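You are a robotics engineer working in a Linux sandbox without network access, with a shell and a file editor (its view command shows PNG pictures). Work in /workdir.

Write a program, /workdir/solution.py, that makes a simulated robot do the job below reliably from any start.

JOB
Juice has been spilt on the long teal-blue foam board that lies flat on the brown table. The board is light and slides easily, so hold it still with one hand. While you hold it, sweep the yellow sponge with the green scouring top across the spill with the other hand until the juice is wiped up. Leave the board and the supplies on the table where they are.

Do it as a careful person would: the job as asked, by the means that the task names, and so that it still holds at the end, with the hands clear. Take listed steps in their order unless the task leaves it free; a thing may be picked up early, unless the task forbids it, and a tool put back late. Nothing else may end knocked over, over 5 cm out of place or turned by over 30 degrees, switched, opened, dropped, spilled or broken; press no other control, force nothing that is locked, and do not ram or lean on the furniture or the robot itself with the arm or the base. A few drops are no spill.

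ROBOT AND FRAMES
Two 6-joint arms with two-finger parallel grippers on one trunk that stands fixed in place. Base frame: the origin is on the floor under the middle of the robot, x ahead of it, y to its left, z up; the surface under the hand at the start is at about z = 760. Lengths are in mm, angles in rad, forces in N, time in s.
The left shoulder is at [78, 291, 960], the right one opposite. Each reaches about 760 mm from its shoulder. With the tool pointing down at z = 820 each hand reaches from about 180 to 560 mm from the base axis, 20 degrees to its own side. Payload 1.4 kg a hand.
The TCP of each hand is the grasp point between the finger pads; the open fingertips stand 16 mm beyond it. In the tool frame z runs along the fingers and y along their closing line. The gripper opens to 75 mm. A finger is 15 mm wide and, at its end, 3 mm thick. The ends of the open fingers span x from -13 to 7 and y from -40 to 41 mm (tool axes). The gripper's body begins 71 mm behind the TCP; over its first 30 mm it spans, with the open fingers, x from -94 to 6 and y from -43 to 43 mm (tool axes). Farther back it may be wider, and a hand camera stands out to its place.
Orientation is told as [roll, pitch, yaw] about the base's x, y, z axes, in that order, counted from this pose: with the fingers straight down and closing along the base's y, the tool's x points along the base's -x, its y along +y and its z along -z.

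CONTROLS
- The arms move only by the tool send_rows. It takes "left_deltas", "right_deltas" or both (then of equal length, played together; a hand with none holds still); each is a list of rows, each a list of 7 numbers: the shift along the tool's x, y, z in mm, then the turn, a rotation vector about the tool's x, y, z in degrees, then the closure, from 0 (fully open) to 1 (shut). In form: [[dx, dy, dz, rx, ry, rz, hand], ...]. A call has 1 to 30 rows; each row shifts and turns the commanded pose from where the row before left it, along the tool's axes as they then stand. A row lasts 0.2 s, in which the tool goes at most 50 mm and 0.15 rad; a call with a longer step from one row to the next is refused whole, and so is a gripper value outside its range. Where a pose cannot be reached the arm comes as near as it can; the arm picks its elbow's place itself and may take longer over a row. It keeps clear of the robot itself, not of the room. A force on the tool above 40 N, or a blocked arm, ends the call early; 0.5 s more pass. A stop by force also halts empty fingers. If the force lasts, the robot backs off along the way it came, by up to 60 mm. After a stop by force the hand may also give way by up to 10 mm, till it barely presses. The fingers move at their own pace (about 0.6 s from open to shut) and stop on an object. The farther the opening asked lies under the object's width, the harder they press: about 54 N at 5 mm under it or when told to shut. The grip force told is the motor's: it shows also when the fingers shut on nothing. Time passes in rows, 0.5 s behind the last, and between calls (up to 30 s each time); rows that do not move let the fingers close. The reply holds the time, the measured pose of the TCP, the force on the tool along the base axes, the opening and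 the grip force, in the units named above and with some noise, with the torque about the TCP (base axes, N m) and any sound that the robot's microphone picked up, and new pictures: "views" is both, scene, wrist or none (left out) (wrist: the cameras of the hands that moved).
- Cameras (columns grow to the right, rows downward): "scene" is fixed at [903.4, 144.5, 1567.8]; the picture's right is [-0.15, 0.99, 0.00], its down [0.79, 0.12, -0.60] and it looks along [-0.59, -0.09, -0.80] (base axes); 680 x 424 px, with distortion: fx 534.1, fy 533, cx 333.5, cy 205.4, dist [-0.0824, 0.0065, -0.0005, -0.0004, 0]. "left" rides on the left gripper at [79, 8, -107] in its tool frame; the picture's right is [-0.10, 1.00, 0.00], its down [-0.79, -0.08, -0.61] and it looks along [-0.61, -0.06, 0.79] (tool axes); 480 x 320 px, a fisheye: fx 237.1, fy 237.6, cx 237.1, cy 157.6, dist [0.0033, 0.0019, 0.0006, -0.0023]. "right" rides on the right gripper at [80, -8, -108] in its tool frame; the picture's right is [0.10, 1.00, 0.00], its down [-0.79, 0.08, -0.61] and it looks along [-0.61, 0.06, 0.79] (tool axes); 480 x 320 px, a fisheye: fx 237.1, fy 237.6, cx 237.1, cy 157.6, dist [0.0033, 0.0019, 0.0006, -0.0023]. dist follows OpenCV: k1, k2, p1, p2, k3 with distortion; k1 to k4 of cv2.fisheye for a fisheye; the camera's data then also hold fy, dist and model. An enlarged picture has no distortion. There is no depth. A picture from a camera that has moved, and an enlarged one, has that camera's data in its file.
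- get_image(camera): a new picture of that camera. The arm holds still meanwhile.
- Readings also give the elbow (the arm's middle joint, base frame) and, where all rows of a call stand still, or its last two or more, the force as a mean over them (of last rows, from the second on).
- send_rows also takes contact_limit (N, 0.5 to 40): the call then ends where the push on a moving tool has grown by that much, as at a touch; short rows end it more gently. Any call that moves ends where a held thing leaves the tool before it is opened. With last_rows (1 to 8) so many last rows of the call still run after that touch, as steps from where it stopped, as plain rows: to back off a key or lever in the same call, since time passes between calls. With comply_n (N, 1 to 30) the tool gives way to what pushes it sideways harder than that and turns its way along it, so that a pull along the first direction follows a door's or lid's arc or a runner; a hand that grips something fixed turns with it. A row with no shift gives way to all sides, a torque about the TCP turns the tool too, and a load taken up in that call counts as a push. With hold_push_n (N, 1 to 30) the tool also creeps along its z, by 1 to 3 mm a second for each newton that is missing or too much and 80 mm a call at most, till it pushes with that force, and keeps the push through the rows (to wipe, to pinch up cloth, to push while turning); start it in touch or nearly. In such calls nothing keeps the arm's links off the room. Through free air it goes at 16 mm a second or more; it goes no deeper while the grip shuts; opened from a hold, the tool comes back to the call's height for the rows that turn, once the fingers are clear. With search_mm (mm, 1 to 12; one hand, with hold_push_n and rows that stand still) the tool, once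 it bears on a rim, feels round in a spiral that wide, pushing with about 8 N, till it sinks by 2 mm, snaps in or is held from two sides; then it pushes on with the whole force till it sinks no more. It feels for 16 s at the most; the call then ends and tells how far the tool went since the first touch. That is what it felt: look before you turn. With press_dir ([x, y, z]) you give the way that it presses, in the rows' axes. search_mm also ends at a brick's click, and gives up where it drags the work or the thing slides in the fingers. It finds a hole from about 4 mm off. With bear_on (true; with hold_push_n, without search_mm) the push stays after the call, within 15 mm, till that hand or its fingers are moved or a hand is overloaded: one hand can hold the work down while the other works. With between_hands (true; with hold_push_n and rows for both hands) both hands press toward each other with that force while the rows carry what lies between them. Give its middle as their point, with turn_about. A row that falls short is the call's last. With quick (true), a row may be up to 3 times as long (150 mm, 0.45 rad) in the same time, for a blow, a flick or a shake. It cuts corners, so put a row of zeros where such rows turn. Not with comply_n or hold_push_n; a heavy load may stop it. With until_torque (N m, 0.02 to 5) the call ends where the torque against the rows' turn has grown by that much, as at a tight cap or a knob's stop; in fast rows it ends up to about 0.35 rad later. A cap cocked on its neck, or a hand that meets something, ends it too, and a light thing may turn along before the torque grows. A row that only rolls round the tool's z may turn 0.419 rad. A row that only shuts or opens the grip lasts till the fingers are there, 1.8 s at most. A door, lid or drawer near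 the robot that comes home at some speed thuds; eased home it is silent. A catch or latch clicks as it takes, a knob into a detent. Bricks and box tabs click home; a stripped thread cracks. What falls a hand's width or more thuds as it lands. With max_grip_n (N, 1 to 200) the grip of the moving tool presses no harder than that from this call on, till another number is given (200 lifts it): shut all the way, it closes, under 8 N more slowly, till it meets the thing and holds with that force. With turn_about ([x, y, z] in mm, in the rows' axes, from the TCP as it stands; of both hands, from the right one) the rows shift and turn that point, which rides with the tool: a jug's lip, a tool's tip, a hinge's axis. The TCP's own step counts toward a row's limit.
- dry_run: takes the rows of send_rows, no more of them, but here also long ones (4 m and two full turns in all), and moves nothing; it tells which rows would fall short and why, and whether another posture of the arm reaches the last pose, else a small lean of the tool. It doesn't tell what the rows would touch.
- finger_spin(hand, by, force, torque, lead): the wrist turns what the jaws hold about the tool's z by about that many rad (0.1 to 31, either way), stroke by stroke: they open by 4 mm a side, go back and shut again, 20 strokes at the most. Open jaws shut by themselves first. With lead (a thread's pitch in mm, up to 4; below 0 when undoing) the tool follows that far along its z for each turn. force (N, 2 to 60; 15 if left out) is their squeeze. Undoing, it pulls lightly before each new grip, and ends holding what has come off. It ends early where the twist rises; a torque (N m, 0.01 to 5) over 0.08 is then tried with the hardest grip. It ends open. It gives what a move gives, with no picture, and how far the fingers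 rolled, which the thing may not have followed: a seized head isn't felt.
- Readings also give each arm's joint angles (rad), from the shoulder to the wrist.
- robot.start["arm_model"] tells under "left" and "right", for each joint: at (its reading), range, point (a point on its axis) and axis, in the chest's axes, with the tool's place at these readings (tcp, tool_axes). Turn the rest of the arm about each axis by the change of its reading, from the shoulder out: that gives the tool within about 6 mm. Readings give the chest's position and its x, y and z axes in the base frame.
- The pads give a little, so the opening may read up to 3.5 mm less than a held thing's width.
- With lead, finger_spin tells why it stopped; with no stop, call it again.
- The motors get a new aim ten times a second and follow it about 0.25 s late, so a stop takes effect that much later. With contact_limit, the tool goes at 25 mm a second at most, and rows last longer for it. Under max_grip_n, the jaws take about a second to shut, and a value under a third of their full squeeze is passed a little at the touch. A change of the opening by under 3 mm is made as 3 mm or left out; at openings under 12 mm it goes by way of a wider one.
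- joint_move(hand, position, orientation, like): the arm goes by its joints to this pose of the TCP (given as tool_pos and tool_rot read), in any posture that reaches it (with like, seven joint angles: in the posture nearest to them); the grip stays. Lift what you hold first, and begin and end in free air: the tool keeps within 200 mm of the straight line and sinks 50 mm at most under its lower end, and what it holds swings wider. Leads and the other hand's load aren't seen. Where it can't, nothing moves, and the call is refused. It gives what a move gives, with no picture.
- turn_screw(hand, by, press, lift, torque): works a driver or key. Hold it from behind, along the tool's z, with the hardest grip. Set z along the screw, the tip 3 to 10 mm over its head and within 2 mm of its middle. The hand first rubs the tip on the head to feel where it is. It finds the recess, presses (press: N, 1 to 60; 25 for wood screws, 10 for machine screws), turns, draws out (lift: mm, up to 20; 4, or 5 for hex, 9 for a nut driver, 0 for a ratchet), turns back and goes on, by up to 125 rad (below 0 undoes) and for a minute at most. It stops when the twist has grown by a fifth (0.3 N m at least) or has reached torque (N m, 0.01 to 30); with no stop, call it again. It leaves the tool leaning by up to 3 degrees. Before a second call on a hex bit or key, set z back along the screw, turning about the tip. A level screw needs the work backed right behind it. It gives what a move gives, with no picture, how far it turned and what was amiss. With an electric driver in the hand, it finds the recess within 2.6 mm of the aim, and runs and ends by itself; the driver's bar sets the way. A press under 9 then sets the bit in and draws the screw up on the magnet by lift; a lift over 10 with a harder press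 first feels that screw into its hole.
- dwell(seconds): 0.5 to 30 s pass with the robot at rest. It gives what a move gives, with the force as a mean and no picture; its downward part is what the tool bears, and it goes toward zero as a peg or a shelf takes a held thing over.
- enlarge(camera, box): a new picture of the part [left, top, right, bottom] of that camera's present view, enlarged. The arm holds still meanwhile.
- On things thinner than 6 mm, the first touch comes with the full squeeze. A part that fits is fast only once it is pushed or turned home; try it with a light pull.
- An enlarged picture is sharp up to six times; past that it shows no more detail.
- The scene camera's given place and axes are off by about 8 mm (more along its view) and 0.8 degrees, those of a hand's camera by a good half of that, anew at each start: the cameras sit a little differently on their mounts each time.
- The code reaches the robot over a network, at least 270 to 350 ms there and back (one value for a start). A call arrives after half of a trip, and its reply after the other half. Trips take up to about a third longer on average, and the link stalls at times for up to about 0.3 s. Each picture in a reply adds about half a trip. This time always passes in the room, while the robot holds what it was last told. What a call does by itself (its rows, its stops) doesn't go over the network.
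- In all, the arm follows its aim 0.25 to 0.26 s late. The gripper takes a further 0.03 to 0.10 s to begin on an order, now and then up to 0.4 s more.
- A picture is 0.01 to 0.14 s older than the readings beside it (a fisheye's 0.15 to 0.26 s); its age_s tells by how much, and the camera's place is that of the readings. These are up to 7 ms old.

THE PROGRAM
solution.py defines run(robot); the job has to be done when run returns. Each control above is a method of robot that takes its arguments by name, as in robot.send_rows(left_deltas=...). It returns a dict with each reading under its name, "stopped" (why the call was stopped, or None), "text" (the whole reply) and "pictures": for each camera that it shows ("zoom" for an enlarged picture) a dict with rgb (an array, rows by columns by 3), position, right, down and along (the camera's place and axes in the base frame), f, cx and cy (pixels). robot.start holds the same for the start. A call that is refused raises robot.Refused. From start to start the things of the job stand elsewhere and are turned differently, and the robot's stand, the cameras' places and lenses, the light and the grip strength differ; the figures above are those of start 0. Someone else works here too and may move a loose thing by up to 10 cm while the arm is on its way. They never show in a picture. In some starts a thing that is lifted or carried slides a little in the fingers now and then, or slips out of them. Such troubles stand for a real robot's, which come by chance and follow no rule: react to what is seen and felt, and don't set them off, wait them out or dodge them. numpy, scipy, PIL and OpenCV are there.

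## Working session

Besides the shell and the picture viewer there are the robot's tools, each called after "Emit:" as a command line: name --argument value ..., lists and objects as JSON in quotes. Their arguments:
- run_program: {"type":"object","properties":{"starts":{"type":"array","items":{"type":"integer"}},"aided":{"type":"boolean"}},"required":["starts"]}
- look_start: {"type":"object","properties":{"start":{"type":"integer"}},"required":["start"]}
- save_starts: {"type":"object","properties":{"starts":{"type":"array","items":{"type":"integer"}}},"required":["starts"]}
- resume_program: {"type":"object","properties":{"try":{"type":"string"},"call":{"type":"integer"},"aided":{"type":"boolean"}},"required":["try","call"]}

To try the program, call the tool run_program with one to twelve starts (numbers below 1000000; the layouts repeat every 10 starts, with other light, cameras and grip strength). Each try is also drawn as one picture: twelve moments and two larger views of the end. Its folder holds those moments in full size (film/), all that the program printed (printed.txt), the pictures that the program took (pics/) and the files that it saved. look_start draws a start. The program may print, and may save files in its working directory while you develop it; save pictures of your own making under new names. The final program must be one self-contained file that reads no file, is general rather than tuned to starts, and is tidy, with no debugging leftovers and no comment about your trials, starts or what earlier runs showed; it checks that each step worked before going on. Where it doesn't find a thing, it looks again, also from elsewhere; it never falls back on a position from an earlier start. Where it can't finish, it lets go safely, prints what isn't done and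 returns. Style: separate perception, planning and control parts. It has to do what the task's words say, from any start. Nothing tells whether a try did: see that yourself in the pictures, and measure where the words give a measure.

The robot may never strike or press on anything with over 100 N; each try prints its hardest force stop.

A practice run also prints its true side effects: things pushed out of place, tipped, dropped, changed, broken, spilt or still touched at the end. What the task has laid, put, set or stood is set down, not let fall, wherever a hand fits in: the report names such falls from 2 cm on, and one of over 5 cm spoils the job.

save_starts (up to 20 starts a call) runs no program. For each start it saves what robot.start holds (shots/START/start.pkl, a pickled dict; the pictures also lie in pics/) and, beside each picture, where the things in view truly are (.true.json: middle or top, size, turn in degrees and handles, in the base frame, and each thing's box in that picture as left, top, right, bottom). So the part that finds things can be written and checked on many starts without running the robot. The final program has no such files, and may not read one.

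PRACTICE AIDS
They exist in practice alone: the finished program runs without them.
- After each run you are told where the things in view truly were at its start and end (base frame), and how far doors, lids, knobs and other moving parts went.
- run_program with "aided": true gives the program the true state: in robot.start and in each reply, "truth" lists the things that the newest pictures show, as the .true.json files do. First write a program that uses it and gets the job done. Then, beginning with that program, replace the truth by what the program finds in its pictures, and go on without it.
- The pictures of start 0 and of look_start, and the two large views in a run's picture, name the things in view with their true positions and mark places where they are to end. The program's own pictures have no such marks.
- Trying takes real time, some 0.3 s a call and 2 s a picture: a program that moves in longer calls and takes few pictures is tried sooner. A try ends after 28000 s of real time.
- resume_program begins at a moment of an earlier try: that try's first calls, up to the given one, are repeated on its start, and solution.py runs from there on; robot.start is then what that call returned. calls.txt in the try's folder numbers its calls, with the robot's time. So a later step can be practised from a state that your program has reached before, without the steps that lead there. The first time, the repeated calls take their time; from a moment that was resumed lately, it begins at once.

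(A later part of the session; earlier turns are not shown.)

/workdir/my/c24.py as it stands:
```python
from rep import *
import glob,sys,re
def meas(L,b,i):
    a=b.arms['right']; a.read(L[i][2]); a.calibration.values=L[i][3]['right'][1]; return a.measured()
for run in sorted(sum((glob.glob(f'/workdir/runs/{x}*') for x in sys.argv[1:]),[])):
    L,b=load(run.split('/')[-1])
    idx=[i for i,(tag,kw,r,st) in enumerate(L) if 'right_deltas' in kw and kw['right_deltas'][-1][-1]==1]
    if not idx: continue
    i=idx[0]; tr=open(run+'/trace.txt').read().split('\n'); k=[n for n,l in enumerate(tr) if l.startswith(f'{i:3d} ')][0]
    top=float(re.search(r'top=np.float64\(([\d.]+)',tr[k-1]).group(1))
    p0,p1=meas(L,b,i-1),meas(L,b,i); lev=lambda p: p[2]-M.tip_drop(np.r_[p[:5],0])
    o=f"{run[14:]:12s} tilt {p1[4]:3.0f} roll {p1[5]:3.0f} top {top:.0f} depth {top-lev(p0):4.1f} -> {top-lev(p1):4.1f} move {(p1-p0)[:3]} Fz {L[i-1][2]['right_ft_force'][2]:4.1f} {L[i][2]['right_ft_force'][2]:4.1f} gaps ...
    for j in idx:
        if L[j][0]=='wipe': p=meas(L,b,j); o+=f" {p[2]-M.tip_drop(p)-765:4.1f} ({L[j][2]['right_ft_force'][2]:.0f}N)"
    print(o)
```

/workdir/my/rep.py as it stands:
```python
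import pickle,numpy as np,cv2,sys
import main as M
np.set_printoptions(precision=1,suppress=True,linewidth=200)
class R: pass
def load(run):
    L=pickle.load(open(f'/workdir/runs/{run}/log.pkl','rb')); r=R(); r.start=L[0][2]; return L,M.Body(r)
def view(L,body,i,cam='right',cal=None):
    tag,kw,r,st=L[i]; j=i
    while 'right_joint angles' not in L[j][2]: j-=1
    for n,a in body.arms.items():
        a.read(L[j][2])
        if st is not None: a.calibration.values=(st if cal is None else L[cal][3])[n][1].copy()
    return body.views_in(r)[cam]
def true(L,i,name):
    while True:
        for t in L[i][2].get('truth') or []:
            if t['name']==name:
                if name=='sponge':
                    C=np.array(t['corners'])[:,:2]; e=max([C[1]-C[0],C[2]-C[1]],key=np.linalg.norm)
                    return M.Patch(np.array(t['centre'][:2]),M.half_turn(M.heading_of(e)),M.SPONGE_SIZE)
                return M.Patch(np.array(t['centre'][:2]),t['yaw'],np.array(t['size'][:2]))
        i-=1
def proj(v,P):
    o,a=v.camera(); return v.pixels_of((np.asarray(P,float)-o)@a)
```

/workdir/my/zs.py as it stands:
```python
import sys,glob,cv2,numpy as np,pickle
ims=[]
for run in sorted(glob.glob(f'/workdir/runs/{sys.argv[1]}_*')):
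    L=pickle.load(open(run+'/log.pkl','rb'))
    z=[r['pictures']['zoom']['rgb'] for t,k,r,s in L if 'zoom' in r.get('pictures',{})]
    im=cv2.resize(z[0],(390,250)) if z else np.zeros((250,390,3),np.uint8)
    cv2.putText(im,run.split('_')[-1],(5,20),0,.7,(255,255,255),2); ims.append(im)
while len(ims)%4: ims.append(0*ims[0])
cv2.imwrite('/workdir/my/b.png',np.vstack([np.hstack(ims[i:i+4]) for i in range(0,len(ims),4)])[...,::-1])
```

Emit:
run_program --starts '[24,34,44,30,39,5,6,7,8,12,13,11]' --aided true

```text
start 24: the program ran to its end; ended at 196 s after 61 calls; force stops 0; side effects: none; picture: runs/011_start24/film.png
truly, at the start (base frame, mm): teal foam board middle [370.0, 150.0, 762.0], turned 90.0 degrees; sponge middle [624.0, -29.0, 776.0]; dish soap bottle middle [625.0, 305.0, 889.0], turned 62.0 degrees; dish soap bottle middle [615.0, 85.0, 889.0], turned 68.0 degrees; dish soap bottle middle [650.0, 205.0, 889.0], turned 70.0 degrees; tall brown box middle [540.0, -420.0, 887.0], turned 80.0 degrees; paper plate pack middle [350.0, -495.0, 895.0], turned 90.0 degrees; masking tape roll middle [530.0, -425.0, 1039.0], turned 90.0 degrees; chalk box middle [618.0, 509.0, 950.0], turned 70.0 degrees; dish soap bottle middle [695.0, 375.0, 889.0], turned 65.0 degrees; chalk box middle [625.0, 535.0, 999.0], turned 74.0 degrees; staple box middle [625.0, 540.0, 1045.0], turned 74.0 degrees; pencil box middle [732.0, -192.0, 830.0], turned 87.0 degrees
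truly, at the end (base frame, mm): teal foam board middle [372.0, 152.0, 762.0], turned 90.0 degrees; sponge middle [627.0, -27.0, 776.0]; dish soap bottle middle [615.0, 85.0, 889.0], turned 68.0 degrees; dish soap bottle middle [625.0, 305.0, 889.0], turned 62.0 degrees; chalk box middle [618.0, 509.0, 950.0], turned 70.0 degrees; dish soap bottle middle [650.0, 205.0, 889.0], turned 70.0 degrees; dish soap bottle middle [695.0, 375.0, 889.0], turned 65.0 degrees; chalk box middle [625.0, 535.0, 999.0], turned 74.0 degrees; tissue case middle [635.0, 555.0, 842.0], turned 70.0 degrees; staple box middle [625.0, 540.0, 1045.0], turned 74.0 degrees; crayon multipack middle [760.0, 45.0, 817.0], turned 84.0 degrees; chalk box middle [652.0, 601.0, 950.0], turned 70.0 degrees; pencil box middle [732.0, -192.0, 830.0], turned 87.0 degrees
Trying again: the sponge is not firmly in the fingers
Trying again: the sponge is not firmly in the fingers
Trying again: stopped in row 16 (right hand): the held thing left the tool; the commanded pose is now the measured one
Trying again: the sponge is not firmly in the fingers
The juice is wiped up and the sponge is back in its place.

start 34: the program ran to its end; ended at 75 s after 22 calls; force stops 0; side effects: none; picture: runs/011_start34/film.png
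truly, at the start (base frame, mm): teal foam board middle [370.0, 150.0, 762.0], turned 90.0 degrees; sponge middle [624.0, -29.0, 776.0]; dish soap bottle middle [625.0, 305.0, 889.0], turned 62.0 degrees; dish soap bottle middle [615.0, 85.0, 889.0], turned 68.0 degrees; dish soap bottle middle [650.0, 205.0, 889.0], turned 70.0 degrees; tall brown box middle [540.0, -420.0, 887.0], turned 80.0 degrees; masking tape roll middle [530.0, -425.0, 1039.0], turned 90.0 degrees; paper plate pack middle [350.0, -495.0, 895.0], turned 90.0 degrees; chalk box middle [618.0, 509.0, 950.0], turned 70.0 degrees; dish soap bottle middle [695.0, 375.0, 889.0], turned 65.0 degrees; chalk box middle [625.0, 535.0, 999.0], turned 74.0 degrees; pencil box middle [732.0, -192.0, 830.0], turned 87.0 degrees; staple box middle [625.0, 540.0, 1045.0], turned 74.0 degrees
truly, at the end (base frame, mm): teal foam board middle [371.0, 152.0, 762.0], turned 90.0 degrees; sponge middle [618.0, -29.0, 776.0]; dish soap bottle middle [615.0, 85.0, 889.0], turned 68.0 degrees; dish soap bottle middle [625.0, 305.0, 889.0], turned 62.0 degrees; chalk box middle [618.0, 509.0, 950.0], turned 70.0 degrees; dish soap bottle middle [650.0, 205.0, 889.0], turned 70.0 degrees; dish soap bottle middle [695.0, 375.0, 889.0], turned 65.0 degrees; chalk box middle [625.0, 535.0, 999.0], turned 74.0 degrees; tissue case middle [635.0, 555.0, 842.0], turned 70.0 degrees; staple box middle [625.0, 540.0, 1045.0], turned 74.0 degrees; crayon multipack middle [760.0, 45.0, 817.0], turned 84.0 degrees; chalk box middle [652.0, 601.0, 950.0], turned 70.0 degrees; pencil box middle [732.0, -192.0, 830.0], turned 87.0 degrees
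The juice is wiped up and the sponge is back in its place.

start 44: the program ran to its end; ended at 73 s after 22 calls; force stops 0; side effects: none; picture: runs/011_start44/film.png
truly, at the start (base frame, mm): teal foam board middle [370.0, 150.0, 762.0], turned 90.0 degrees; sponge middle [624.0, -29.0, 776.0]; dish soap bottle middle [615.0, 85.0, 889.0], turned 68.0 degrees; dish soap bottle middle [650.0, 205.0, 889.0], turned 70.0 degrees; masking tape roll middle [530.0, -425.0, 1039.0], turned 90.0 degrees; dish soap bottle middle [625.0, 305.0, 889.0], turned 62.0 degrees; tall brown box middle [540.0, -420.0, 887.0], turned 80.0 degrees; paper plate pack middle [350.0, -495.0, 895.0], turned 90.0 degrees; pencil box middle [732.0, -192.0, 830.0], turned 87.0 degrees
truly, at the end (base frame, mm): teal foam board middle [371.0, 150.0, 762.0], turned 90.0 degrees; sponge middle [624.0, -28.0, 776.0]; dish soap bottle middle [615.0, 85.0, 889.0], turned 68.0 degrees; dish soap bottle middle [625.0, 305.0, 889.0], turned 62.0 degrees; dish soap bottle middle [650.0, 205.0, 889.0], turned 70.0 degrees; chalk box middle [618.0, 509.0, 950.0], turned 70.0 degrees; dish soap bottle middle [695.0, 375.0, 889.0], turned 65.0 degrees; tissue case middle [635.0, 555.0, 842.0], turned 70.0 degrees; chalk box middle [625.0, 535.0, 999.0], turned 74.0 degrees; staple box middle [625.0, 540.0, 1045.0], turned 74.0 degrees; crayon multipack middle [760.0, 45.0, 817.0], turned 84.0 degrees; chalk box middle [652.0, 601.0, 950.0], turned 70.0 degrees; pencil box middle [732.0, -192.0, 830.0], turned 87.0 degrees
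The juice is wiped up and the sponge is back in its place.

start 30: the program ran to its end; ended at 73 s after 23 calls; force stops 0; side effects: none; picture: runs/011_start30/film.png
truly, at the start (base frame, mm): teal foam board middle [371.0, 86.0, 762.0], turned 83.0 degrees; sponge middle [607.0, -74.0, 776.0]; dish soap bottle middle [625.0, 255.0, 889.0], turned 62.0 degrees; dish soap bottle middle [650.0, 155.0, 889.0], turned 70.0 degrees; dish soap bottle middle [615.0, 35.0, 889.0], turned 68.0 degrees; chalk box middle [618.0, 459.0, 950.0], turned 70.0 degrees; dish soap bottle middle [695.0, 325.0, 889.0], turned 65.0 degrees; chalk box middle [625.0, 485.0, 999.0], turned 74.0 degrees; staple box middle [625.0, 490.0, 1045.0], turned 74.0 degrees; masking tape roll middle [530.0, -475.0, 1039.0], turned 90.0 degrees; tall brown box middle [540.0, -470.0, 887.0], turned 80.0 degrees; tissue case middle [635.0, 505.0, 842.0], turned 70.0 degrees; paper plate pack middle [350.0, -545.0, 895.0], turned 90.0 degrees
truly, at the end (base frame, mm): teal foam board middle [372.0, 87.0, 762.0], turned 83.0 degrees; sponge middle [603.0, -75.0, 776.0]; dish soap bottle middle [625.0, 255.0, 889.0], turned 62.0 degrees; dish soap bottle middle [615.0, 35.0, 889.0], turned 68.0 degrees; dish soap bottle middle [650.0, 155.0, 889.0], turned 70.0 degrees; chalk box middle [618.0, 459.0, 950.0], turned 70.0 degrees; dish soap bottle middle [695.0, 325.0, 889.0], turned 65.0 degrees; chalk box middle [625.0, 485.0, 999.0], turned 74.0 degrees; tissue case middle [635.0, 505.0, 842.0], turned 70.0 degrees; staple box middle [625.0, 490.0, 1045.0], turned 74.0 degrees; chalk box middle [652.0, 551.0, 950.0], turned 70.0 degrees; crayon multipack middle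 [760.0, -5.0, 817.0], turned 84.0 degrees; pencil box middle [732.0, -242.0, 830.0], turned 87.0 degrees; tall brown box middle [540.0, -470.0, 887.0], turned 80.0 degrees
The juice is wiped up and the sponge is back in its place.

start 39: the program ran to its end; ended at 71 s after 22 calls; force stops 0; side effects: none; picture: runs/011_start39/film.png
truly, at the start (base frame, mm): teal foam board middle [420.0, 100.0, 762.0], turned 90.0 degrees; sponge middle [650.0, -76.0, 776.0]; dish soap bottle middle [665.0, 35.0, 889.0], turned 68.0 degrees; dish soap bottle middle [675.0, 255.0, 889.0], turned 62.0 degrees; dish soap bottle middle [700.0, 155.0, 889.0], turned 70.0 degrees
truly, at the end (base frame, mm): teal foam board middle [422.0, 100.0, 762.0], turned 90.0 degrees; sponge middle [650.0, -76.0, 776.0]; dish soap bottle middle [665.0, 35.0, 889.0], turned 68.0 degrees; dish soap bottle middle [675.0, 255.0, 889.0], turned 62.0 degrees; dish soap bottle middle [700.0, 155.0, 889.0], turned 70.0 degrees; chalk box middle [668.0, 459.0, 950.0], turned 70.0 degrees; dish soap bottle middle [745.0, 325.0, 889.0], turned 65.0 degrees; chalk box middle [675.0, 485.0, 999.0], turned 74.0 degrees; tissue case middle [685.0, 505.0, 842.0], turned 70.0 degrees; staple box middle [675.0, 490.0, 1045.0], turned 74.0 degrees; chalk box middle [702.0, 551.0, 950.0], turned 70.0 degrees; crayon multipack middle [810.0, -5.0, 817.0], turned 84.0 degrees; pencil box middle [782.0, -242.0, 830.0], turned 87.0 degrees
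The juice is wiped up and the sponge is back in its place.

start 5: the program ran to its end; ended at 129 s after 36 calls; force stops 0; side effects: none; picture: runs/011_start5/film.png
truly, at the start (base frame, mm): teal foam board middle [370.0, 100.0, 762.0], turned 90.0 degrees; sponge middle [572.0, -150.0, 776.0]; dish soap bottle middle [625.0, 255.0, 889.0], turned 62.0 degrees; dish soap bottle middle [615.0, 35.0, 889.0], turned 68.0 degrees; dish soap bottle middle [650.0, 155.0, 889.0], turned 70.0 degrees; tall brown box middle [540.0, -470.0, 887.0], turned 80.0 degrees; masking tape roll middle [530.0, -475.0, 1039.0], turned 90.0 degrees; paper plate pack middle [350.0, -545.0, 895.0], turned 90.0 degrees; dish soap bottle middle [695.0, 325.0, 889.0], turned 65.0 degrees; chalk box middle [618.0, 459.0, 950.0], turned 70.0 degrees; pencil box middle [732.0, -242.0, 830.0], turned 87.0 degrees; chalk box middle [625.0, 485.0, 999.0], turned 74.0 degrees; staple box middle [625.0, 490.0, 1045.0], turned 74.0 degrees
truly, at the end (base frame, mm): teal foam board middle [372.0, 102.0, 762.0], turned 90.0 degrees; sponge middle [572.0, -145.0, 776.0]; dish soap bottle middle [615.0, 35.0, 889.0], turned 68.0 degrees; dish soap bottle middle [625.0, 255.0, 889.0], turned 62.0 degrees; dish soap bottle middle [650.0, 155.0, 889.0], turned 70.0 degrees; chalk box middle [618.0, 459.0, 950.0], turned 70.0 degrees; dish soap bottle middle [695.0, 325.0, 889.0], turned 65.0 degrees; chalk box middle [625.0, 485.0, 999.0], turned 74.0 degrees; tissue case middle [635.0, 505.0, 842.0], turned 70.0 degrees; staple box middle [625.0, 490.0, 1045.0], turned 74.0 degrees; chalk box middle [652.0, 551.0, 950.0], turned 70.0 degrees; crayon multipack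 middle [760.0, -5.0, 817.0], turned 84.0 degrees; pencil box middle [732.0, -242.0, 830.0], turned 87.0 degrees
Trying again: test: set loose
The juice is wiped up and the sponge is back in its place.

start 6: the program ran to its end; ended at 128 s after 38 calls; force stops 0; side effects: none; picture: runs/011_start6/film.png
truly, at the start (base frame, mm): teal foam board middle [311.0, 216.0, 762.0], turned 89.0 degrees; sponge middle [487.0, -205.0, 776.0]; dish soap bottle middle [565.0, 135.0, 889.0], turned 68.0 degrees; dish soap bottle middle [600.0, 255.0, 889.0], turned 70.0 degrees; dish soap bottle middle [575.0, 355.0, 889.0], turned 62.0 degrees; tall brown box middle [490.0, -370.0, 887.0], turned 80.0 degrees; masking tape roll middle [480.0, -375.0, 1039.0], turned 90.0 degrees; crayon multipack middle [710.0, 95.0, 817.0], turned 84.0 degrees; paper plate pack middle [300.0, -445.0, 895.0], turned 90.0 degrees; pencil box middle [682.0, -142.0, 830.0], turned 87.0 degrees; dish soap bottle middle [645.0, 425.0, 889.0], turned 65.0 degrees
truly, at the end (base frame, mm): teal foam board middle [312.0, 218.0, 762.0], turned 89.0 degrees; sponge middle [493.0, -204.0, 776.0]; dish soap bottle middle [565.0, 135.0, 889.0], turned 68.0 degrees; dish soap bottle middle [575.0, 355.0, 889.0], turned 62.0 degrees; chalk box middle [568.0, 559.0, 950.0], turned 70.0 degrees; dish soap bottle middle [600.0, 255.0, 889.0], turned 70.0 degrees; dish soap bottle middle [645.0, 425.0, 889.0], turned 65.0 degrees; tissue case middle [585.0, 605.0, 842.0], turned 70.0 degrees; chalk box middle [575.0, 585.0, 999.0], turned 74.0 degrees; staple box middle [575.0, 590.0, 1045.0], turned 74.0 degrees; chalk box middle [602.0, 651.0, 950.0], turned 70.0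 degrees; crayon multipack middle [710.0, 95.0, 817.0], turned 84.0 degrees; pencil box middle [682.0, -142.0, 830.0], turned 87.0 degrees
truly, parts that move: lavender stick box right flap turns from -88 (shut) to 60 (open) degrees: 12 at the start, 12 to 12 on the way, 12 at the end
Trying again: test: set loose
The juice is wiped up and the sponge is back in its place.

start 7: the program ran to its end; ended at 124 s after 38 calls; force stops 0; side effects: none; picture: runs/011_start7/film.png
truly, at the start (base frame, mm): teal foam board middle [370.0, 150.0, 762.0], turned 90.0 degrees; sponge middle [497.0, -220.0, 776.0]; dish soap bottle middle [615.0, 85.0, 889.0], turned 68.0 degrees; dish soap bottle middle [650.0, 205.0, 889.0], turned 70.0 degrees; dish soap bottle middle [625.0, 305.0, 889.0], turned 62.0 degrees; masking tape roll middle [530.0, -425.0, 1039.0], turned 90.0 degrees; paper plate pack middle [350.0, -495.0, 895.0], turned 90.0 degrees
truly, at the end (base frame, mm): teal foam board middle [372.0, 151.0, 762.0], turned 90.0 degrees; sponge middle [496.0, -220.0, 776.0]; dish soap bottle middle [615.0, 85.0, 889.0], turned 68.0 degrees; dish soap bottle middle [625.0, 305.0, 889.0], turned 62.0 degrees; dish soap bottle middle [650.0, 205.0, 889.0], turned 70.0 degrees; chalk box middle [618.0, 509.0, 950.0], turned 70.0 degrees; dish soap bottle middle [695.0, 375.0, 889.0], turned 65.0 degrees; chalk box middle [625.0, 535.0, 999.0], turned 74.0 degrees; tissue case middle [635.0, 555.0, 842.0], turned 70.0 degrees; staple box middle [625.0, 540.0, 1045.0], turned 74.0 degrees; crayon multipack middle [760.0, 45.0, 817.0], turned 84.0 degrees; chalk box middle [652.0, 601.0, 950.0], turned 70.0 degrees; pencil box middle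 [732.0, -192.0, 830.0], turned 87.0 degrees
truly, parts that move: lavender stick box right flap turns from -88 (shut) to 60 (open) degrees: 12 at the start, 12 to 12 on the way, 12 at the end
Trying again: test: set loose
The juice is wiped up and the sponge is back in its place.

start 8: the program ran to its end; ended at 105 s after 34 calls; force stops 0; side effects: none; picture: runs/011_start8/film.png
truly, at the start (base frame, mm): teal foam board middle [370.0, 150.0, 762.0], turned 90.0 degrees; sponge middle [568.0, -98.0, 776.0]; dish soap bottle middle [615.0, 85.0, 889.0], turned 68.0 degrees; dish soap bottle middle [650.0, 205.0, 889.0], turned 70.0 degrees; dish soap bottle middle [625.0, 305.0, 889.0], turned 62.0 degrees; masking tape roll middle [530.0, -425.0, 1039.0], turned 90.0 degrees; tall brown box middle [540.0, -420.0, 887.0], turned 80.0 degrees; paper plate pack middle [350.0, -495.0, 895.0], turned 90.0 degrees
truly, at the end (base frame, mm): teal foam board middle [371.0, 150.0, 762.0], turned 90.0 degrees; sponge middle [566.0, -99.0, 776.0]; dish soap bottle middle [615.0, 85.0, 889.0], turned 68.0 degrees; dish soap bottle middle [625.0, 305.0, 889.0], turned 62.0 degrees; dish soap bottle middle [650.0, 205.0, 889.0], turned 70.0 degrees; chalk box middle [618.0, 509.0, 950.0], turned 70.0 degrees; dish soap bottle middle [695.0, 375.0, 889.0], turned 65.0 degrees; chalk box middle [625.0, 535.0, 999.0], turned 74.0 degrees; tissue case middle [635.0, 555.0, 842.0], turned 70.0 degrees; staple box middle [625.0, 540.0, 1045.0], turned 74.0 degrees; crayon multipack middle [760.0, 45.0, 817.0], turned 84.0 degrees; chalk box middle [652.0, 601.0, 950.0], turned 70.0 degrees; pencil box middle [732.0, -192.0, 830.0],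 turned 87.0 degrees
Trying again: test: set loose
The juice is wiped up and the sponge is back in its place.

start 12: the program ran to its end; ended at 108 s after 29 calls; force stops 0; side effects: none; picture: runs/011_start12/film.png
truly, at the start (base frame, mm): teal foam board middle [370.0, 200.0, 762.0], turned 90.0 degrees; sponge middle [554.0, -139.0, 776.0]; dish soap bottle middle [615.0, 135.0, 889.0], turned 68.0 degrees; tall brown box middle [540.0, -370.0, 887.0], turned 80.0 degrees; paper plate pack middle [350.0, -445.0, 895.0], turned 90.0 degrees; masking tape roll middle [530.0, -375.0, 1039.0], turned 90.0 degrees; dish soap bottle middle [650.0, 255.0, 889.0], turned 70.0 degrees; dish soap bottle middle [625.0, 355.0, 889.0], turned 62.0 degrees; pencil box middle [732.0, -142.0, 830.0], turned 87.0 degrees
truly, at the end (base frame, mm): teal foam board middle [372.0, 202.0, 762.0], turned 90.0 degrees; sponge middle [562.0, -143.0, 776.0]; dish soap bottle middle [615.0, 135.0, 889.0], turned 68.0 degrees; dish soap bottle middle [625.0, 355.0, 889.0], turned 62.0 degrees; dish soap bottle middle [650.0, 255.0, 889.0], turned 70.0 degrees; chalk box middle [618.0, 559.0, 950.0], turned 70.0 degrees; dish soap bottle middle [695.0, 425.0, 889.0], turned 65.0 degrees; tissue case middle [635.0, 605.0, 842.0], turned 70.0 degrees; chalk box middle [625.0, 585.0, 999.0], turned 74.0 degrees; staple box middle [625.0, 590.0, 1045.0], turned 74.0 degrees; crayon multipack middle [760.0, 95.0, 817.0], turned 84.0 degrees; chalk box middle [652.0, 651.0, 950.0], turned 70.0 degrees; pencil box middle [732.0, -142.0, 830.0], turned 87.0 degrees
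truly, parts that move: lavender stick box right flap turns from -88 (shut) to 60 (open) degrees: 12 at the start, 12 to 12 on the way, 12 at the end
Trying again: test: set loose
The juice is wiped up and the sponge is back in its place.

start 13: the program ran to its end; ended at 120 s after 34 calls; force stops 0; side effects: none; picture: runs/011_start13/film.png
truly, at the start (base frame, mm): teal foam board middle [370.0, 150.0, 762.0], turned 90.0 degrees; sponge middle [523.0, -231.0, 776.0]; masking tape roll middle [530.0, -425.0, 1039.0], turned 90.0 degrees; dish soap bottle middle [615.0, 85.0, 889.0], turned 68.0 degrees; tall brown box middle [540.0, -420.0, 887.0], turned 80.0 degrees; paper plate pack middle [350.0, -495.0, 895.0], turned 90.0 degrees; dish soap bottle middle [650.0, 205.0, 889.0], turned 70.0 degrees
truly, at the end (base frame, mm): teal foam board middle [372.0, 151.0, 762.0], turned 90.0 degrees; sponge middle [521.0, -230.0, 776.0]; dish soap bottle middle [615.0, 85.0, 889.0], turned 68.0 degrees; dish soap bottle middle [625.0, 305.0, 889.0], turned 62.0 degrees; chalk box middle [618.0, 509.0, 950.0], turned 70.0 degrees; dish soap bottle middle [650.0, 205.0, 889.0], turned 70.0 degrees; dish soap bottle middle [695.0, 375.0, 889.0], turned 65.0 degrees; chalk box middle [625.0, 535.0, 999.0], turned 74.0 degrees; tissue case middle [635.0, 555.0, 842.0], turned 70.0 degrees; staple box middle [625.0, 540.0, 1045.0], turned 74.0 degrees; crayon multipack middle [760.0, 45.0, 817.0], turned 84.0 degrees; chalk box middle [652.0, 601.0, 950.0], turned 70.0 degrees; pencil box middle [732.0, -192.0, 830.0], turned 87.0 degrees
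truly, parts that move: lavender stick box right flap turns from -88 (shut) to 60 (open) degrees: 12 at the start, 12 to 12 on the way, 12 at the end
Trying again: test: set loose
The juice is wiped up and the sponge is back in its place.

start 11: the program ran to its end; ended at 133 s after 37 calls; force stops 0; side effects: none; picture: runs/011_start11/film.png
truly, at the start (base frame, mm): teal foam board middle [320.0, 150.0, 762.0], turned 90.0 degrees; sponge middle [509.0, -257.0, 776.0]; tall brown box middle [490.0, -420.0, 887.0], turned 80.0 degrees; dish soap bottle middle [565.0, 85.0, 889.0], turned 68.0 degrees; masking tape roll middle [480.0, -425.0, 1039.0], turned 90.0 degrees; dish soap bottle middle [600.0, 205.0, 889.0], turned 70.0 degrees; paper plate pack middle [300.0, -495.0, 895.0], turned 90.0 degrees; pencil box middle [682.0, -192.0, 830.0], turned 87.0 degrees; dish soap bottle middle [575.0, 305.0, 889.0], turned 62.0 degrees; pencil box middle [761.0, -196.0, 830.0], turned 87.0 degrees; white card divider middle [750.0, -299.0, 842.0], turned 87.0 degrees; crayon multipack middle [710.0, 45.0, 817.0], turned 84.0 degrees; dish soap bottle middle [645.0, 375.0, 889.0], turned 65.0 degrees; lavender stick box right flap middle [582.0, -540.0, 1037.0], turned to 12.0 degrees (shut -88.0, open 60.0)
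truly, at the end (base frame, mm): teal foam board middle [321.0, 154.0, 762.0], turned 90.0 degrees; sponge middle [508.0, -261.0, 776.0]; dish soap bottle middle [565.0, 85.0, 889.0], turned 68.0 degrees; dish soap bottle middle [575.0, 305.0, 889.0], turned 62.0 degrees; chalk box middle [568.0, 509.0, 950.0], turned 70.0 degrees; dish soap bottle middle [600.0, 205.0, 889.0], turned 70.0 degrees; dish soap bottle middle [645.0, 375.0, 889.0], turned 65.0 degrees; chalk box middle [575.0, 535.0, 999.0], turned 74.0 degrees; tissue case middle [585.0, 555.0, 842.0], turned 70.0 degrees; staple box middle [575.0, 540.0, 1045.0], turned 74.0 degrees; crayon multipack middle [710.0, 45.0, 817.0], turned 84.0 degrees; chalk box middle [602.0, 601.0, 950.0], turned 70.0 degrees; pencil box middle [682.0, -192.0, 830.0], turned 87.0 degrees
truly, parts that move: lavender stick box right flap turns from -88 (shut) to 60 (open) degrees: 12 at the start, 12 to 12 on the way, 12 at the end
Trying again: test: set loose
The juice is wiped up and the sponge is back in its place.
```

```bash
cd /workdir; export OMP_NUM_THREADS=1; grep -v -E "fingertip|find_spill|find_board" runs/011_start24/trace.txt | cut -c1-215 | sed 's/np.float64//g; s/size=(\[93., 63.\]), //' ; python3 my/c24.py 011; python3 my/zs.py 011
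```

```text
      find_sponge (0.0s) -> (Sponge(centre=([625.5, -26.3]), heading=(6.983361685852273), top=(792.8056790269417)), np.True_)
      find_sponge (0.0s) -> (Sponge(centre=([633.7, -26. ]), heading=(7.2144749802132395), top=(794.5423464618859)), np.True_)
      find_sponge (0.0s) -> (None, False)
  1    3.5 survey                       l n12 goal[375.  335.2 871.    0.    0.    0. ] meas[376.5 335.3 871.1  -0.1   0.4   0. ] F[-1.4  0.1  0.4] gap 75.0 gf 0.0 hold None 
  1    3.5 survey                       r n12 goal[332.8 -34.4 905.   44.2   0.    0. ] meas[333.8 -33.1 905.5  43.9   0.4  -0. ] F[-3.2 -2.6 -1. ] gap 75.0 gf 0.1 hold None 
  2    7.2 hold_board                   l n 9 goal[372.6 339.4 777.    0.    0.    0. ] meas[369.  339.1 782.8   0.1  -0.8  -0.1] F[ 0.2 -1.   6.7] gap 75.0 gf 0.0 hold None 
  3    9.6 hold_board                   l n 8 goal[372.6 339.4 777.    0.    0.    0. ] meas[369.  338.8 781.5   0.1  -0.9  -0. ] F[-2.1 -1.3 17. ] gap 74.7 gf 0.1 hold 15 
  5   13.7 take_sponge/look_for_sponge  r n12 goal[ 451.9  -44.  1015.     5.8   25.     0. ] meas[ 451.5  -44.3 1013.6    6.1   24.6   -0.3] F[-4.1 -4.  -3.2] gap 75.0 gf 0.1 hold 15 
      find_sponge (0.0s) -> (Sponge(centre=([632.3, -27.3]), heading=(6.60476728419026), top=(795.9834905271671)), np.True_)
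      plan_trip (0.5s) -> Plan(take=Grip(flip=0.0, tilt=42, roll=9, behind=22.5), wipe_heading=(41.99095398186771), leave=Grip(flip=0.0, tilt=42, roll=9, behind=22.5))
  6   17.2 take_sponge                  r n 9 goal[550.4 -47.4 856.5   6.6  42.    9. ] meas[551.3 -48.3 857.3   6.5  41.9   9. ] F[-1.1  1.   2.3] gap 75.0 gf 0.1 hold 15 
  7   18.6 take_sponge/line_up          r n 3 goal[550.4 -47.4 856.5   6.6  42.    9. ] meas[551.7 -49.6 856.9   6.4  41.9   9. ] F[-0.9 -0.3  2.3] gap 75.0 gf 0.0 hold 15 
      find_sponge (0.1s) -> (Sponge(centre=([620.9, -27.8]), heading=(6.0598936440340765), top=(796.4937103103193)), np.True_)
  8   20.9 take_sponge/line_up          r n 6 goal[567.3 -39.1 825.    6.1  42.    9. ] meas[566.2 -36.3 825.7   6.6  42.    9.1] F[-4.8 -2.5  0.2] gap 75.0 gf 0.1 hold 15 
      find_sponge (0.1s) -> (Sponge(centre=([618.8, -24.6]), heading=(5.712985397492531), top=(796.1662952730463)), np.True_)
  9   23.0 take_sponge/line_up          r n 5 goal[579.4 -31.6 808.6   5.7  42.    9. ] meas[578.4 -31.2 808.    5.6  42.    9.2] F[-5.6 -3.2  1.8] gap 75.0 gf 0.0 hold 15 
      find_sponge (0.1s) -> (Sponge(centre=([618.8, -24.3]), heading=(6.4275899252188395), top=(795.7384445063467)), np.True_)
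 10   25.1 take_sponge/line_up          r n 5 goal[596.4 -26.8 789.1   6.4  42.    9. ] meas[597.9 -27.2 790.9   6.1  42.3   8.8] F[-5.8 -2.7  0.6] gap 75.0 gf 0.1 hold 15 
      find_sponge (0.1s) -> (Sponge(centre=([618. , -26.3]), heading=(5.819442736730238), top=(795.3084248588161)), np.True_)
 11   31.0 take_sponge                  r n 3 goal[597.9 -27.2 790.9   6.1  42.3   8.8] meas[602.4 -26.  795.5   6.4  43.1   9. ] F[1.1 0.2 2.3] gap 25.4 gf 9.0 hold 15 
 12   35.2 wipe/carry                   r n16 goal[413.4 -49.7 814.2  42.   42.    0. ] meas[427.2 -48.  826.5  41.8  45.2  -1.4] F[4.2 0.8 0.7] gap 5.3 gf 11.6 hold 15 
 13   37.3 let_go                       r n 6 goal[427.2 -48.  793.2  41.8  45.2  -1.4] meas[447.3 -38.8 816.4  41.2  50.6  -2.7] F[-0.2 -1.6  6.5] gap 5.0 gf 9.6 hold 15 
 14   40.7 let_go                       r n11 goal[415.9 -64.1 849.4  41.2  50.6  -2.7] meas[416.  -64.8 849.1  41.   50.7  -2.8] F[ 3.6  2.4 -2.4] gap 75.0 gf 0.0 hold 15 
 15   44.5 take_sponge/look_for_sponge  r n14 goal[ 345.8  -69.  1015.    14.5   12.     0. ] meas[ 347.3  -68.9 1012.7   14.8   12.1   -0.1] F[-2.5 -3.5 -2.1] gap 75.0 gf 0.0 hold 15 
      find_sponge (0.0s) -> (Sponge(centre=([520.3, -23.6]), heading=(-21.07142864529068), top=(792.4714497031773)), np.True_)
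      plan_trip (0.5s) -> Plan(take=Grip(flip=0.0, tilt=42, roll=0, behind=22.5), wipe_heading=(41.99095398186771), leave=Grip(flip=0.0, tilt=42, roll=5, behind=22.5))
 16   48.7 take_sponge                  r n12 goal[450.1   3.5 847.  -21.1  42.    0. ] meas[447.1   3.5 847.4 -21.   41.8   0.3] F[-4.4 -7.6  0. ] gap 75.0 gf 0.0 hold 15 
 17   50.2 take_sponge/line_up          r n 3 goal[450.1   3.5 847.  -21.1  42.    0. ] meas[447.1   3.5 847.4 -21.   41.8   0.3] F[-2.8 -6.   0. ] gap 75.0 gf 0.1 hold 15 
      find_sponge (0.1s) -> (Sponge(centre=([506.2, -23.6]), heading=(-20.461194854981642), top=(798.0917375103936)), np.True_)
 18   52.5 take_sponge/line_up          r n 6 goal[462.8  -7.3 820.7 -20.5  42.    0. ] meas[464.   -9.9 820.1 -20.9  42.5  -0.2] F[-1.2 -0.2  1.5] gap 75.0 gf 0.0 hold 15 
      find_sponge (0.1s) -> (Sponge(centre=([504.8, -25. ]), heading=(-19.945331205612632), top=(798.4682664900088)), np.True_)
 19   54.4 take_sponge/line_up          r n 4 goal[474.8 -14.1 805.  -19.9  42.    0. ] meas[472.4 -15.7 803.3 -19.8  41.5  -0.7] F[-2.3 -1.   2.8] gap 75.0 gf 0.1 hold 15 
      find_sponge (0.1s) -> (Sponge(centre=([503.3, -25.7]), heading=(-22.241325372900988), top=(798.4713069429495)), np.True_)
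 20   56.3 take_sponge/line_up          r n 4 goal[482.5 -17.2 794.5 -22.2  42.    0. ] meas[484.3 -14.4 797.  -22.   42.    0.6] F[-3.5 -3.7  1.5] gap 75.0 gf 0.0 hold 15 
      find_sponge (0.1s) -> (Sponge(centre=([502.2, -25.4]), heading=(-22.518729918188484), top=(799.0312768786014)), np.True_)
 21   62.2 take_sponge                  r n 3 goal[484.3 -14.4 797.  -22.   42.    0.6] meas[489.8 -12.8 801.1 -22.5  42.7   1.1] F[ 0.4 -0.5  2.1] gap 22.6 gf 8.6 hold 15 
 22   66.6 wipe/carry                   r n17 goal[413.4 -49.7 816.1  42.   42.    0. ] meas[417.  -47.9 818.4  41.6  42.7  -0.3] F[ 1.8  2.3 -2.2] gap 1.9 gf 22.8 hold 15 
 23   69.8 let_go                       r n10 goal[395.9 -66.4 848.7  41.6  42.7  -0.3] meas[396.3 -65.9 848.   41.3  42.8  -0.5] F[ 2.6  2.4 -1.9] gap 75.0 gf 0.0 hold 15 
 24   73.6 take_sponge/look_for_sponge  r n14 goal[ 335.8  -70.  1015.    15.2   12.     0. ] meas[ 336.4  -68.8 1013.7   15.3   11.9   -0.1] F[-0.5 -0.3  0.4] gap 75.0 gf 0.0 hold 15 
      find_sponge (0.0s) -> (Sponge(centre=([432.7,  -6.9]), heading=(33.6507794526613), top=(800.3351982922437)), np.True_)
      plan_trip (1.1s) -> Plan(take=Grip(flip=0.0, tilt=42, roll=0, behind=22.5), wipe_heading=(41.99095398186771), leave=Grip(flip=0.0, tilt=42, roll=5, behind=22.5))
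 25   77.4 take_sponge                  r n 7 goal[370.1 -48.5 854.9  33.7  42.    0. ] meas[373.  -48.3 856.3  33.2  42.3   0.2] F[-0.6  0.7  3.4] gap 75.0 gf 0.0 hold 15 
 26   78.8 take_sponge/line_up          r n 3 goal[370.1 -48.5 854.9  33.7  42.    0. ] meas[372.9 -48.8 856.   33.1  42.2   0.1] F[-0.3  0.1  2.3] gap 75.0 gf 0.1 hold 15 
      find_sponge (0.1s) -> (Sponge(centre=([424.9,  -9.3]), heading=(33.333583630272116), top=(801.3159568713454)), np.True_)
 27   81.2 take_sponge/line_up          r n 6 goal[386.2 -34.7 823.9  33.3  42.    0. ] meas[383.1 -33.7 824.1  33.8  41.8  -0.1] F[-2.1 -2.5  1.2] gap 75.0 gf 0.1 hold 15 
      find_sponge (0.2s) -> (Sponge(centre=([422.3,  -8.3]), heading=(32.97981708516798), top=(801.69034333368)), np.True_)
 28   83.5 take_sponge/line_up          r n 5 goal[395.5 -25.7 808.3  33.   42.    0. ] meas[395.7 -26.5 807.1  32.9  41.8   0.2] F[-3.6 -1.6  1.6] gap 75.0 gf 0.0 hold 15 
      find_sponge (0.2s) -> (Sponge(centre=([423.6, -10. ]), heading=(31.459173556961915), top=(801.624936342244)), np.True_)
 29   85.5 take_sponge/line_up          r n 4 goal[404.4 -21.7 797.7  31.5  42.    0. ] meas[404.5 -21.8 798.4  31.4  42.2   0.2] F[-4.5 -3.3  2.3] gap 75.0 gf 0.0 hold 15 
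      find_sponge (0.2s) -> (Sponge(centre=([421.6, -10.2]), heading=(32.939115854284694), top=(801.6327126539029)), np.True_)
 30   91.5 take_sponge                  r n 3 goal[404.5 -21.8 798.4  31.4  42.2   0.2] meas[410.7 -17.9 802.2  31.1  43.7   0.2] F[-1.  -1.3  2.3] gap 25.4 gf 8.8 hold 15 
 31   93.4 wipe/carry                   r n 5 goal[413.4 -49.7 814.5  42.   42.    0. ] meas[413.8 -49.5 814.9  41.6  42.2  -0.1] F[-1.1 -0.5 -0.6] gap 22.3 gf 8.3 hold 15 
 32   97.8 wipe                         r n30 goal[413.4 -49.7 777.5  42.   38.    0. ] meas[419.4 105.  782.5  41.2  39.3  -1.1] F[-0.7  0.1  0.6] gap 0.0 gf 10.8 hold 15 stopped in row 16 (right hand): the held th
 33  101.9 let_go                       r n14 goal[377.3  69.9 849.6  41.2  39.3  -1.1] meas[374.8  71.5 843.2  41.5  38.5  -1.1] F[ 4.   4.1 -0.7] gap 74.7 gf 0.0 hold 15 
 34  105.2 take_sponge/look_for_sponge  r n12 goal[ 355.2  -57.2 1015.    68.4   25.     0. ] meas[ 356.3  -53.8 1012.9   68.2   24.6   -0.1] F[-4.3 -1.3 -2.7] gap 74.7 gf 0.1 hold 15 
      find_sponge (0.1s) -> (Sponge(centre=([482.4,  30.9]), heading=(23.539411672924317), top=(794.0080293858573)), np.True_)
      plan_trip (0.8s) -> Plan(take=Grip(flip=0.0, tilt=42, roll=0, behind=22.5), wipe_heading=(41.99095398186771), leave=Grip(flip=0.0, tilt=42, roll=9, behind=22.5))
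 35  109.8 take_sponge                  r n12 goal[413.5   0.9 848.6  23.5  42.    0. ] meas[408.5  -0.1 843.8  23.9  41.1   0.4] F[-2.7 -3.7  2.5] gap 74.7 gf 0.1 hold 15 
 36  111.3 take_sponge/line_up          r n 3 goal[413.5   0.9 848.6  23.5  42.    0. ] meas[408.6  -0.2 843.8  23.9  41.1   0.3] F[ 0.6 -0.6  1.3] gap 74.7 gf 0.0 hold 15 
      find_sponge (0.1s) -> (Sponge(centre=([472. ,  29.1]), heading=(22.917665448843266), top=(801.5946662075124)), np.True_)
 37  113.7 take_sponge/line_up          r n 6 goal[429.3  11.  824.2  22.9  42.    0. ] meas[431.2  11.8 826.1  22.7  42.1  -0.1] F[-2.7 -3.   0.7] gap 74.7 gf 0.1 hold 15 
      find_sponge (0.1s) -> (Sponge(centre=([471.3,  26.8]), heading=(22.737765906034852), top=(801.9486627361615)), np.True_)
 38  115.8 take_sponge/line_up          r n 5 goal[441.8  14.5 808.5  22.7  42.    0. ] meas[441.7  13.5 808.1  22.8  42.   -0. ] F[-3.8 -3.4  0.6] gap 74.7 gf 0.1 hold 15 
      find_sponge (0.1s) -> (Sponge(centre=([470.1,  27.2]), heading=(23.46347364235622), top=(801.6365488387466)), np.True_)
 39  117.7 take_sponge/line_up          r n 4 goal[449.5  18.2 797.7  23.5  42.    0. ] meas[452.   20.9 800.3  23.3  42.7   0.2] F[-2.8 -1.2  1.7] gap 74.7 gf 0.0 hold 15 
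      find_sponge (0.2s) -> (Sponge(centre=([467.6,  26.5]), heading=(23.500785433976517), top=(801.7267851358964)), np.True_)
 40  123.4 take_sponge                  r n 3 goal[452.   20.9 800.3  23.3  42.7   0.2] meas[455.8  23.8 804.   23.4  43.7   0.3] F[-2.1 -0.8  2. ] gap 25.1 gf 9.4 hold 15 
 41  126.1 wipe/carry                   r n 8 goal[413.4 -49.7 816.2  42.   42.    0. ] meas[411.2 -49.7 816.4  42.3  41.9   0.2] F[ 1.   1.3 -0.2] gap 2.8 gf 8.7 hold 15 
 42  129.5 let_go                       r n10 goal[389.9 -69.3 848.7  42.3  41.9   0.2] meas[388.9 -70.6 848.6  42.2  41.8   0.2] F[ 2.4  3.1 -1.6] gap 75.0 gf 0.1 hold 15 
 43  133.3 take_sponge/look_for_sponge  r n14 goal[ 330.2  -72.1 1015.    15.5   12.     0. ] meas[ 329.7  -71.6 1013.4   15.8   11.3   -0.5] F[-2.5 -3.2 -2.9] gap 75.0 gf 0.1 hold 15 
      find_sponge (0.0s) -> (Sponge(centre=([387.9, -82.7]), heading=(84.45112344603075), top=(796.4791806323401)), np.True_)
      plan_trip (0.5s) -> Plan(take=Grip(flip=0.0, tilt=42, roll=0, behind=22.5), wipe_heading=(41.99095398186771), leave=Grip(flip=0.0, tilt=42, roll=5, behind=22.5))
 44  138.3 take_sponge                  r n16 goal[ 380.7 -157.5  851.1   84.5   42.     0. ] meas[ 380.5 -158.2  851.1   84.2   42.1    0. ] F[-4.9  1.5  0.4] gap 75.0 gf 0.1 hold 15 
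 45  139.8 take_sponge/line_up          r n 3 goal[ 380.7 -157.5  851.1   84.5   42.     0. ] meas[ 380.5 -158.2  851.1   84.2   42.1    0. ] F[-3.6  0.9  0.1] gap 75.0 gf 0.1 hold 15 
      find_sponge (0.1s) -> (Sponge(centre=([378.8, -87.9]), heading=(84.47425539874081), top=(794.7248979324829)), np.True_)
 46  141.7 take_sponge/line_up          r n 4 goal[ 371.6 -162.7  849.3   84.5   42.     0. ] meas[ 371.8 -163.2  851.    84.4   42.    -0.4] F[ 3.6  0.8 -1.3] gap 75.0 gf 0.0 hold 15 
      find_sponge (0.1s) -> (Sponge(centre=([379. , -87.1]), heading=(84.53971040586995), top=(794.7896381695336)), np.True_)
 47  144.3 take_sponge/line_up          r n 7 goal[ 374.6 -133.3  817.4   84.5   42.     0. ] meas[ 372.9 -131.7  816.6   84.7   42.3    0.3] F[ 0.4 -1.4  1.3] gap 75.0 gf 0.1 hold 15 
      find_sponge (0.1s) -> (Sponge(centre=([377. , -84.2]), heading=(84.36855874045693), top=(795.2804303943382)), np.True_)
 48  146.4 take_sponge/line_up          r n 5 goal[ 373.8 -116.   801.9   84.4   42.     0. ] meas[ 373.7 -115.3  801.5   84.6   41.9    0.3] F[ 0.2 -0.8  1.1] gap 75.0 gf 0.1 hold 15 
      find_sponge (0.1s) -> (Sponge(centre=([376.5, -84.2]), heading=(85.11047359972372), top=(795.9701171141656)), np.True_)
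 49  148.3 take_sponge/line_up          r n 4 goal[ 374.6 -106.6  792.    85.1   42.     0. ] meas[ 372.8 -107.9  790.1   84.9   41.9    0.4] F[-1.4 -1.6  1.7] gap 75.0 gf 0.1 hold 15 
      find_sponge (0.1s) -> (Sponge(centre=([376.4, -87.1]), heading=(84.98772198633185), top=(796.8104060287291)), np.True_)
 50  153.8 take_sponge                  r n 3 goal[ 372.8 -107.9  790.1   84.9   41.9    0.4] meas[ 375.1 -105.2  791.2   85.1   42.4   -0.3] F[-0.7 -0.4  2.8] gap 30.4 gf 8.3 hold 15 
 51  157.2 wipe/carry                   r n12 goal[413.4 -49.7 808.4  42.   42.    0. ] meas[416.5 -48.7 811.5  42.4  42.6  -0.5] F[-3.4 -2.1  1.8] gap 26.0 gf 8.6 hold 15 
 52  164.1 wipe                         r n30 goal[413.4 -49.7 771.4  42.   38.    0. ] meas[430.  -29.6 796.8  43.1  44.8   0.6] F[2.8 5.6 1.2] gap 26.0 gf 9.2 hold 15 
 53  171.1 wipe                         r n30 goal[413.4 -49.7 771.4  42.   38.    0. ] meas[404.7 -26.  795.6  43.8  43.8   1.3] F[-7.2 -1.3  5.7] gap 26.0 gf 9.6 hold 15 
 54  177.5 wipe                         r n28 goal[413.4 -49.7 771.4  42.   38.    0. ] meas[429.2 -27.7 797.6  43.1  44.6   0.5] F[3.5 5.8 0.4] gap 26.0 gf 10.2 hold 15 
 55  181.3 return_sponge/carry          r n14 goal[595.6 -28.6 809.7   5.8  42.    5. ] meas[597.8 -27.5 818.4   6.   43.    5.2] F[-2.8 -2.8  1.3] gap 26.0 gf 8.8 hold 15 
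 56  182.9 return_sponge                r n 4 goal[595.6 -28.6 783.7   5.8  42.    5. ] meas[598.9 -27.  795.7   6.1  43.5   5.2] F[2.  0.4 3. ] gap 26.0 gf 9.4 hold 15 
 57  187.4 return_sponge                r n15 goal[546.2 -37.8 851.9   6.1  43.5   5.2] meas[546.2 -38.4 856.    6.2  43.9   5.2] F[ 4.3  3.  -1.7] gap 75.0 gf 0.1 hold 15 
      find_sponge (0.1s) -> (Sponge(centre=([624. , -22.7]), heading=(5.048411615694064), top=(797.6983072165813)), np.True_)
 58  191.8 inspect                      r n16 goal[379.9  17.8 905.   44.8  10.    0. ] meas[380.2  19.  907.9  45.1  10.5  -0.4] F[5.4 4.6 1.6] gap 75.0 gf 0.0 hold 15 
 61  196.2 clear_hands/lift_hands       l n 9 goal[370.7 340.7 905.    0.1  -0.7   0.1] meas[367.1 340.3 883.3   0.1  -0.6   0.1] F[-2.7 -1.6 -2.4] gap 75.0 gf 0.1 hold None 
 61  196.2 clear_hands/lift_hands       r n 9 goal[377.7  19.7 908.   45.5  10.2  -0.6] meas[377.7  19.7 908.   45.5  10.2  -0.6] F[5.1 3.5 1.2] gap 75.0 gf 0.0 hold None 
011_start11  tilt  39 roll  -5 top 790 depth 23.4 -> 20.8 move [5.5 0.1 2.5] Fz  1.4  2.3 gaps 36 33 | wipe tips 10.3 (3N)  7.0 (6N) 34.6 (-2N) 11.2 (0N)  7.9 (6N) 10.6 (-0N)
011_start12  tilt  34 roll   0 top 795 depth 21.6 -> 20.2 move [4.  2.3 1.5] Fz  1.3  1.8 gaps 38 35 | wipe tips 13.7 (1N) 10.3 (5N) 29.8 (-2N) 14.2 (1N) 10.5 (6N) 13.6 (2N)
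011_start13  tilt  38 roll   0 top 794 depth 22.3 -> 20.9 move [2.3 1.  1.4] Fz  1.0  2.2 gaps 36 0 | wipe tips 15.3 (1N) 10.4 (7N) 15.5 (2N)
011_start24  tilt  43 roll   9 top 795 depth 20.9 -> 16.3 move [4.5 1.1 4.6] Fz  0.6  2.3 gaps 25 5 | wipe tips -0.1 (1N) 15.1 (1N) 13.3 (6N) 15.9 (0N)
011_start30  tilt  39 roll   9 top 792 depth 21.4 -> 18.4 move [2.4 0.3 3. ] Fz  1.3  2.6 gaps 34 31 | wipe tips 15.0 (2N)  3.5 (10N) 12.2 (-0N)
011_start34  tilt  43 roll   9 top 793 depth 21.4 -> 18.7 move [2.8 0.6 2.6] Fz  1.2  2.3 gaps 31 28 | wipe tips 15.6 (1N) 13.2 (6N) 15.3 (1N)
011_start39  tilt  42 roll   9 top 794 depth 23.2 -> 20.4 move [ 1.8 -0.6  2.8] Fz  0.1  2.8 gaps 35 34 | wipe tips  9.1 (1N)  3.5 (6N) 10.0 (0N)
011_start44  tilt  43 roll   9 top 795 depth 22.4 -> 18.8 move [3.5 0.9 3.6] Fz  0.4  2.5 gaps 31 29 | wipe tips 14.4 (2N) 11.3 (5N) 13.4 (2N)
011_start5   tilt  30 roll   1 top 791 depth 21.5 -> 24.2 move [-0.3 -0.6 -2.7] Fz  1.8  1.8 gaps 38 35 | wipe tips  4.1 (2N) 31.8 (0N)  5.9 (4N)  3.4 (6N)  5.1 (3N)
011_start6   tilt  38 roll   0 top 796 depth 19.0 -> 18.7 move [ 0.3 -1.1  0.2] Fz  2.2  2.1 gaps 34 0 | wipe tips 17.4 (1N) 10.6 (8N) 17.5 (1N)
011_start7   tilt  25 roll  -5 top 794 depth 21.2 -> 20.7 move [1.9 0.5 0.6] Fz  1.5  1.7 gaps 38 36 | wipe tips 10.2 (2N)  5.3 (7N) 36.3 (0N) 16.0 (2N) 11.2 (7N) 16.6 (3N)
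011_start8   tilt  30 roll  -0 top 796 depth 18.4 -> 17.0 move [1.6 0.6 1.5] Fz  0.9  2.1 gaps 36 0 | wipe tips 13.1 (2N)  7.8 (6N) 12.2 (1N)
```

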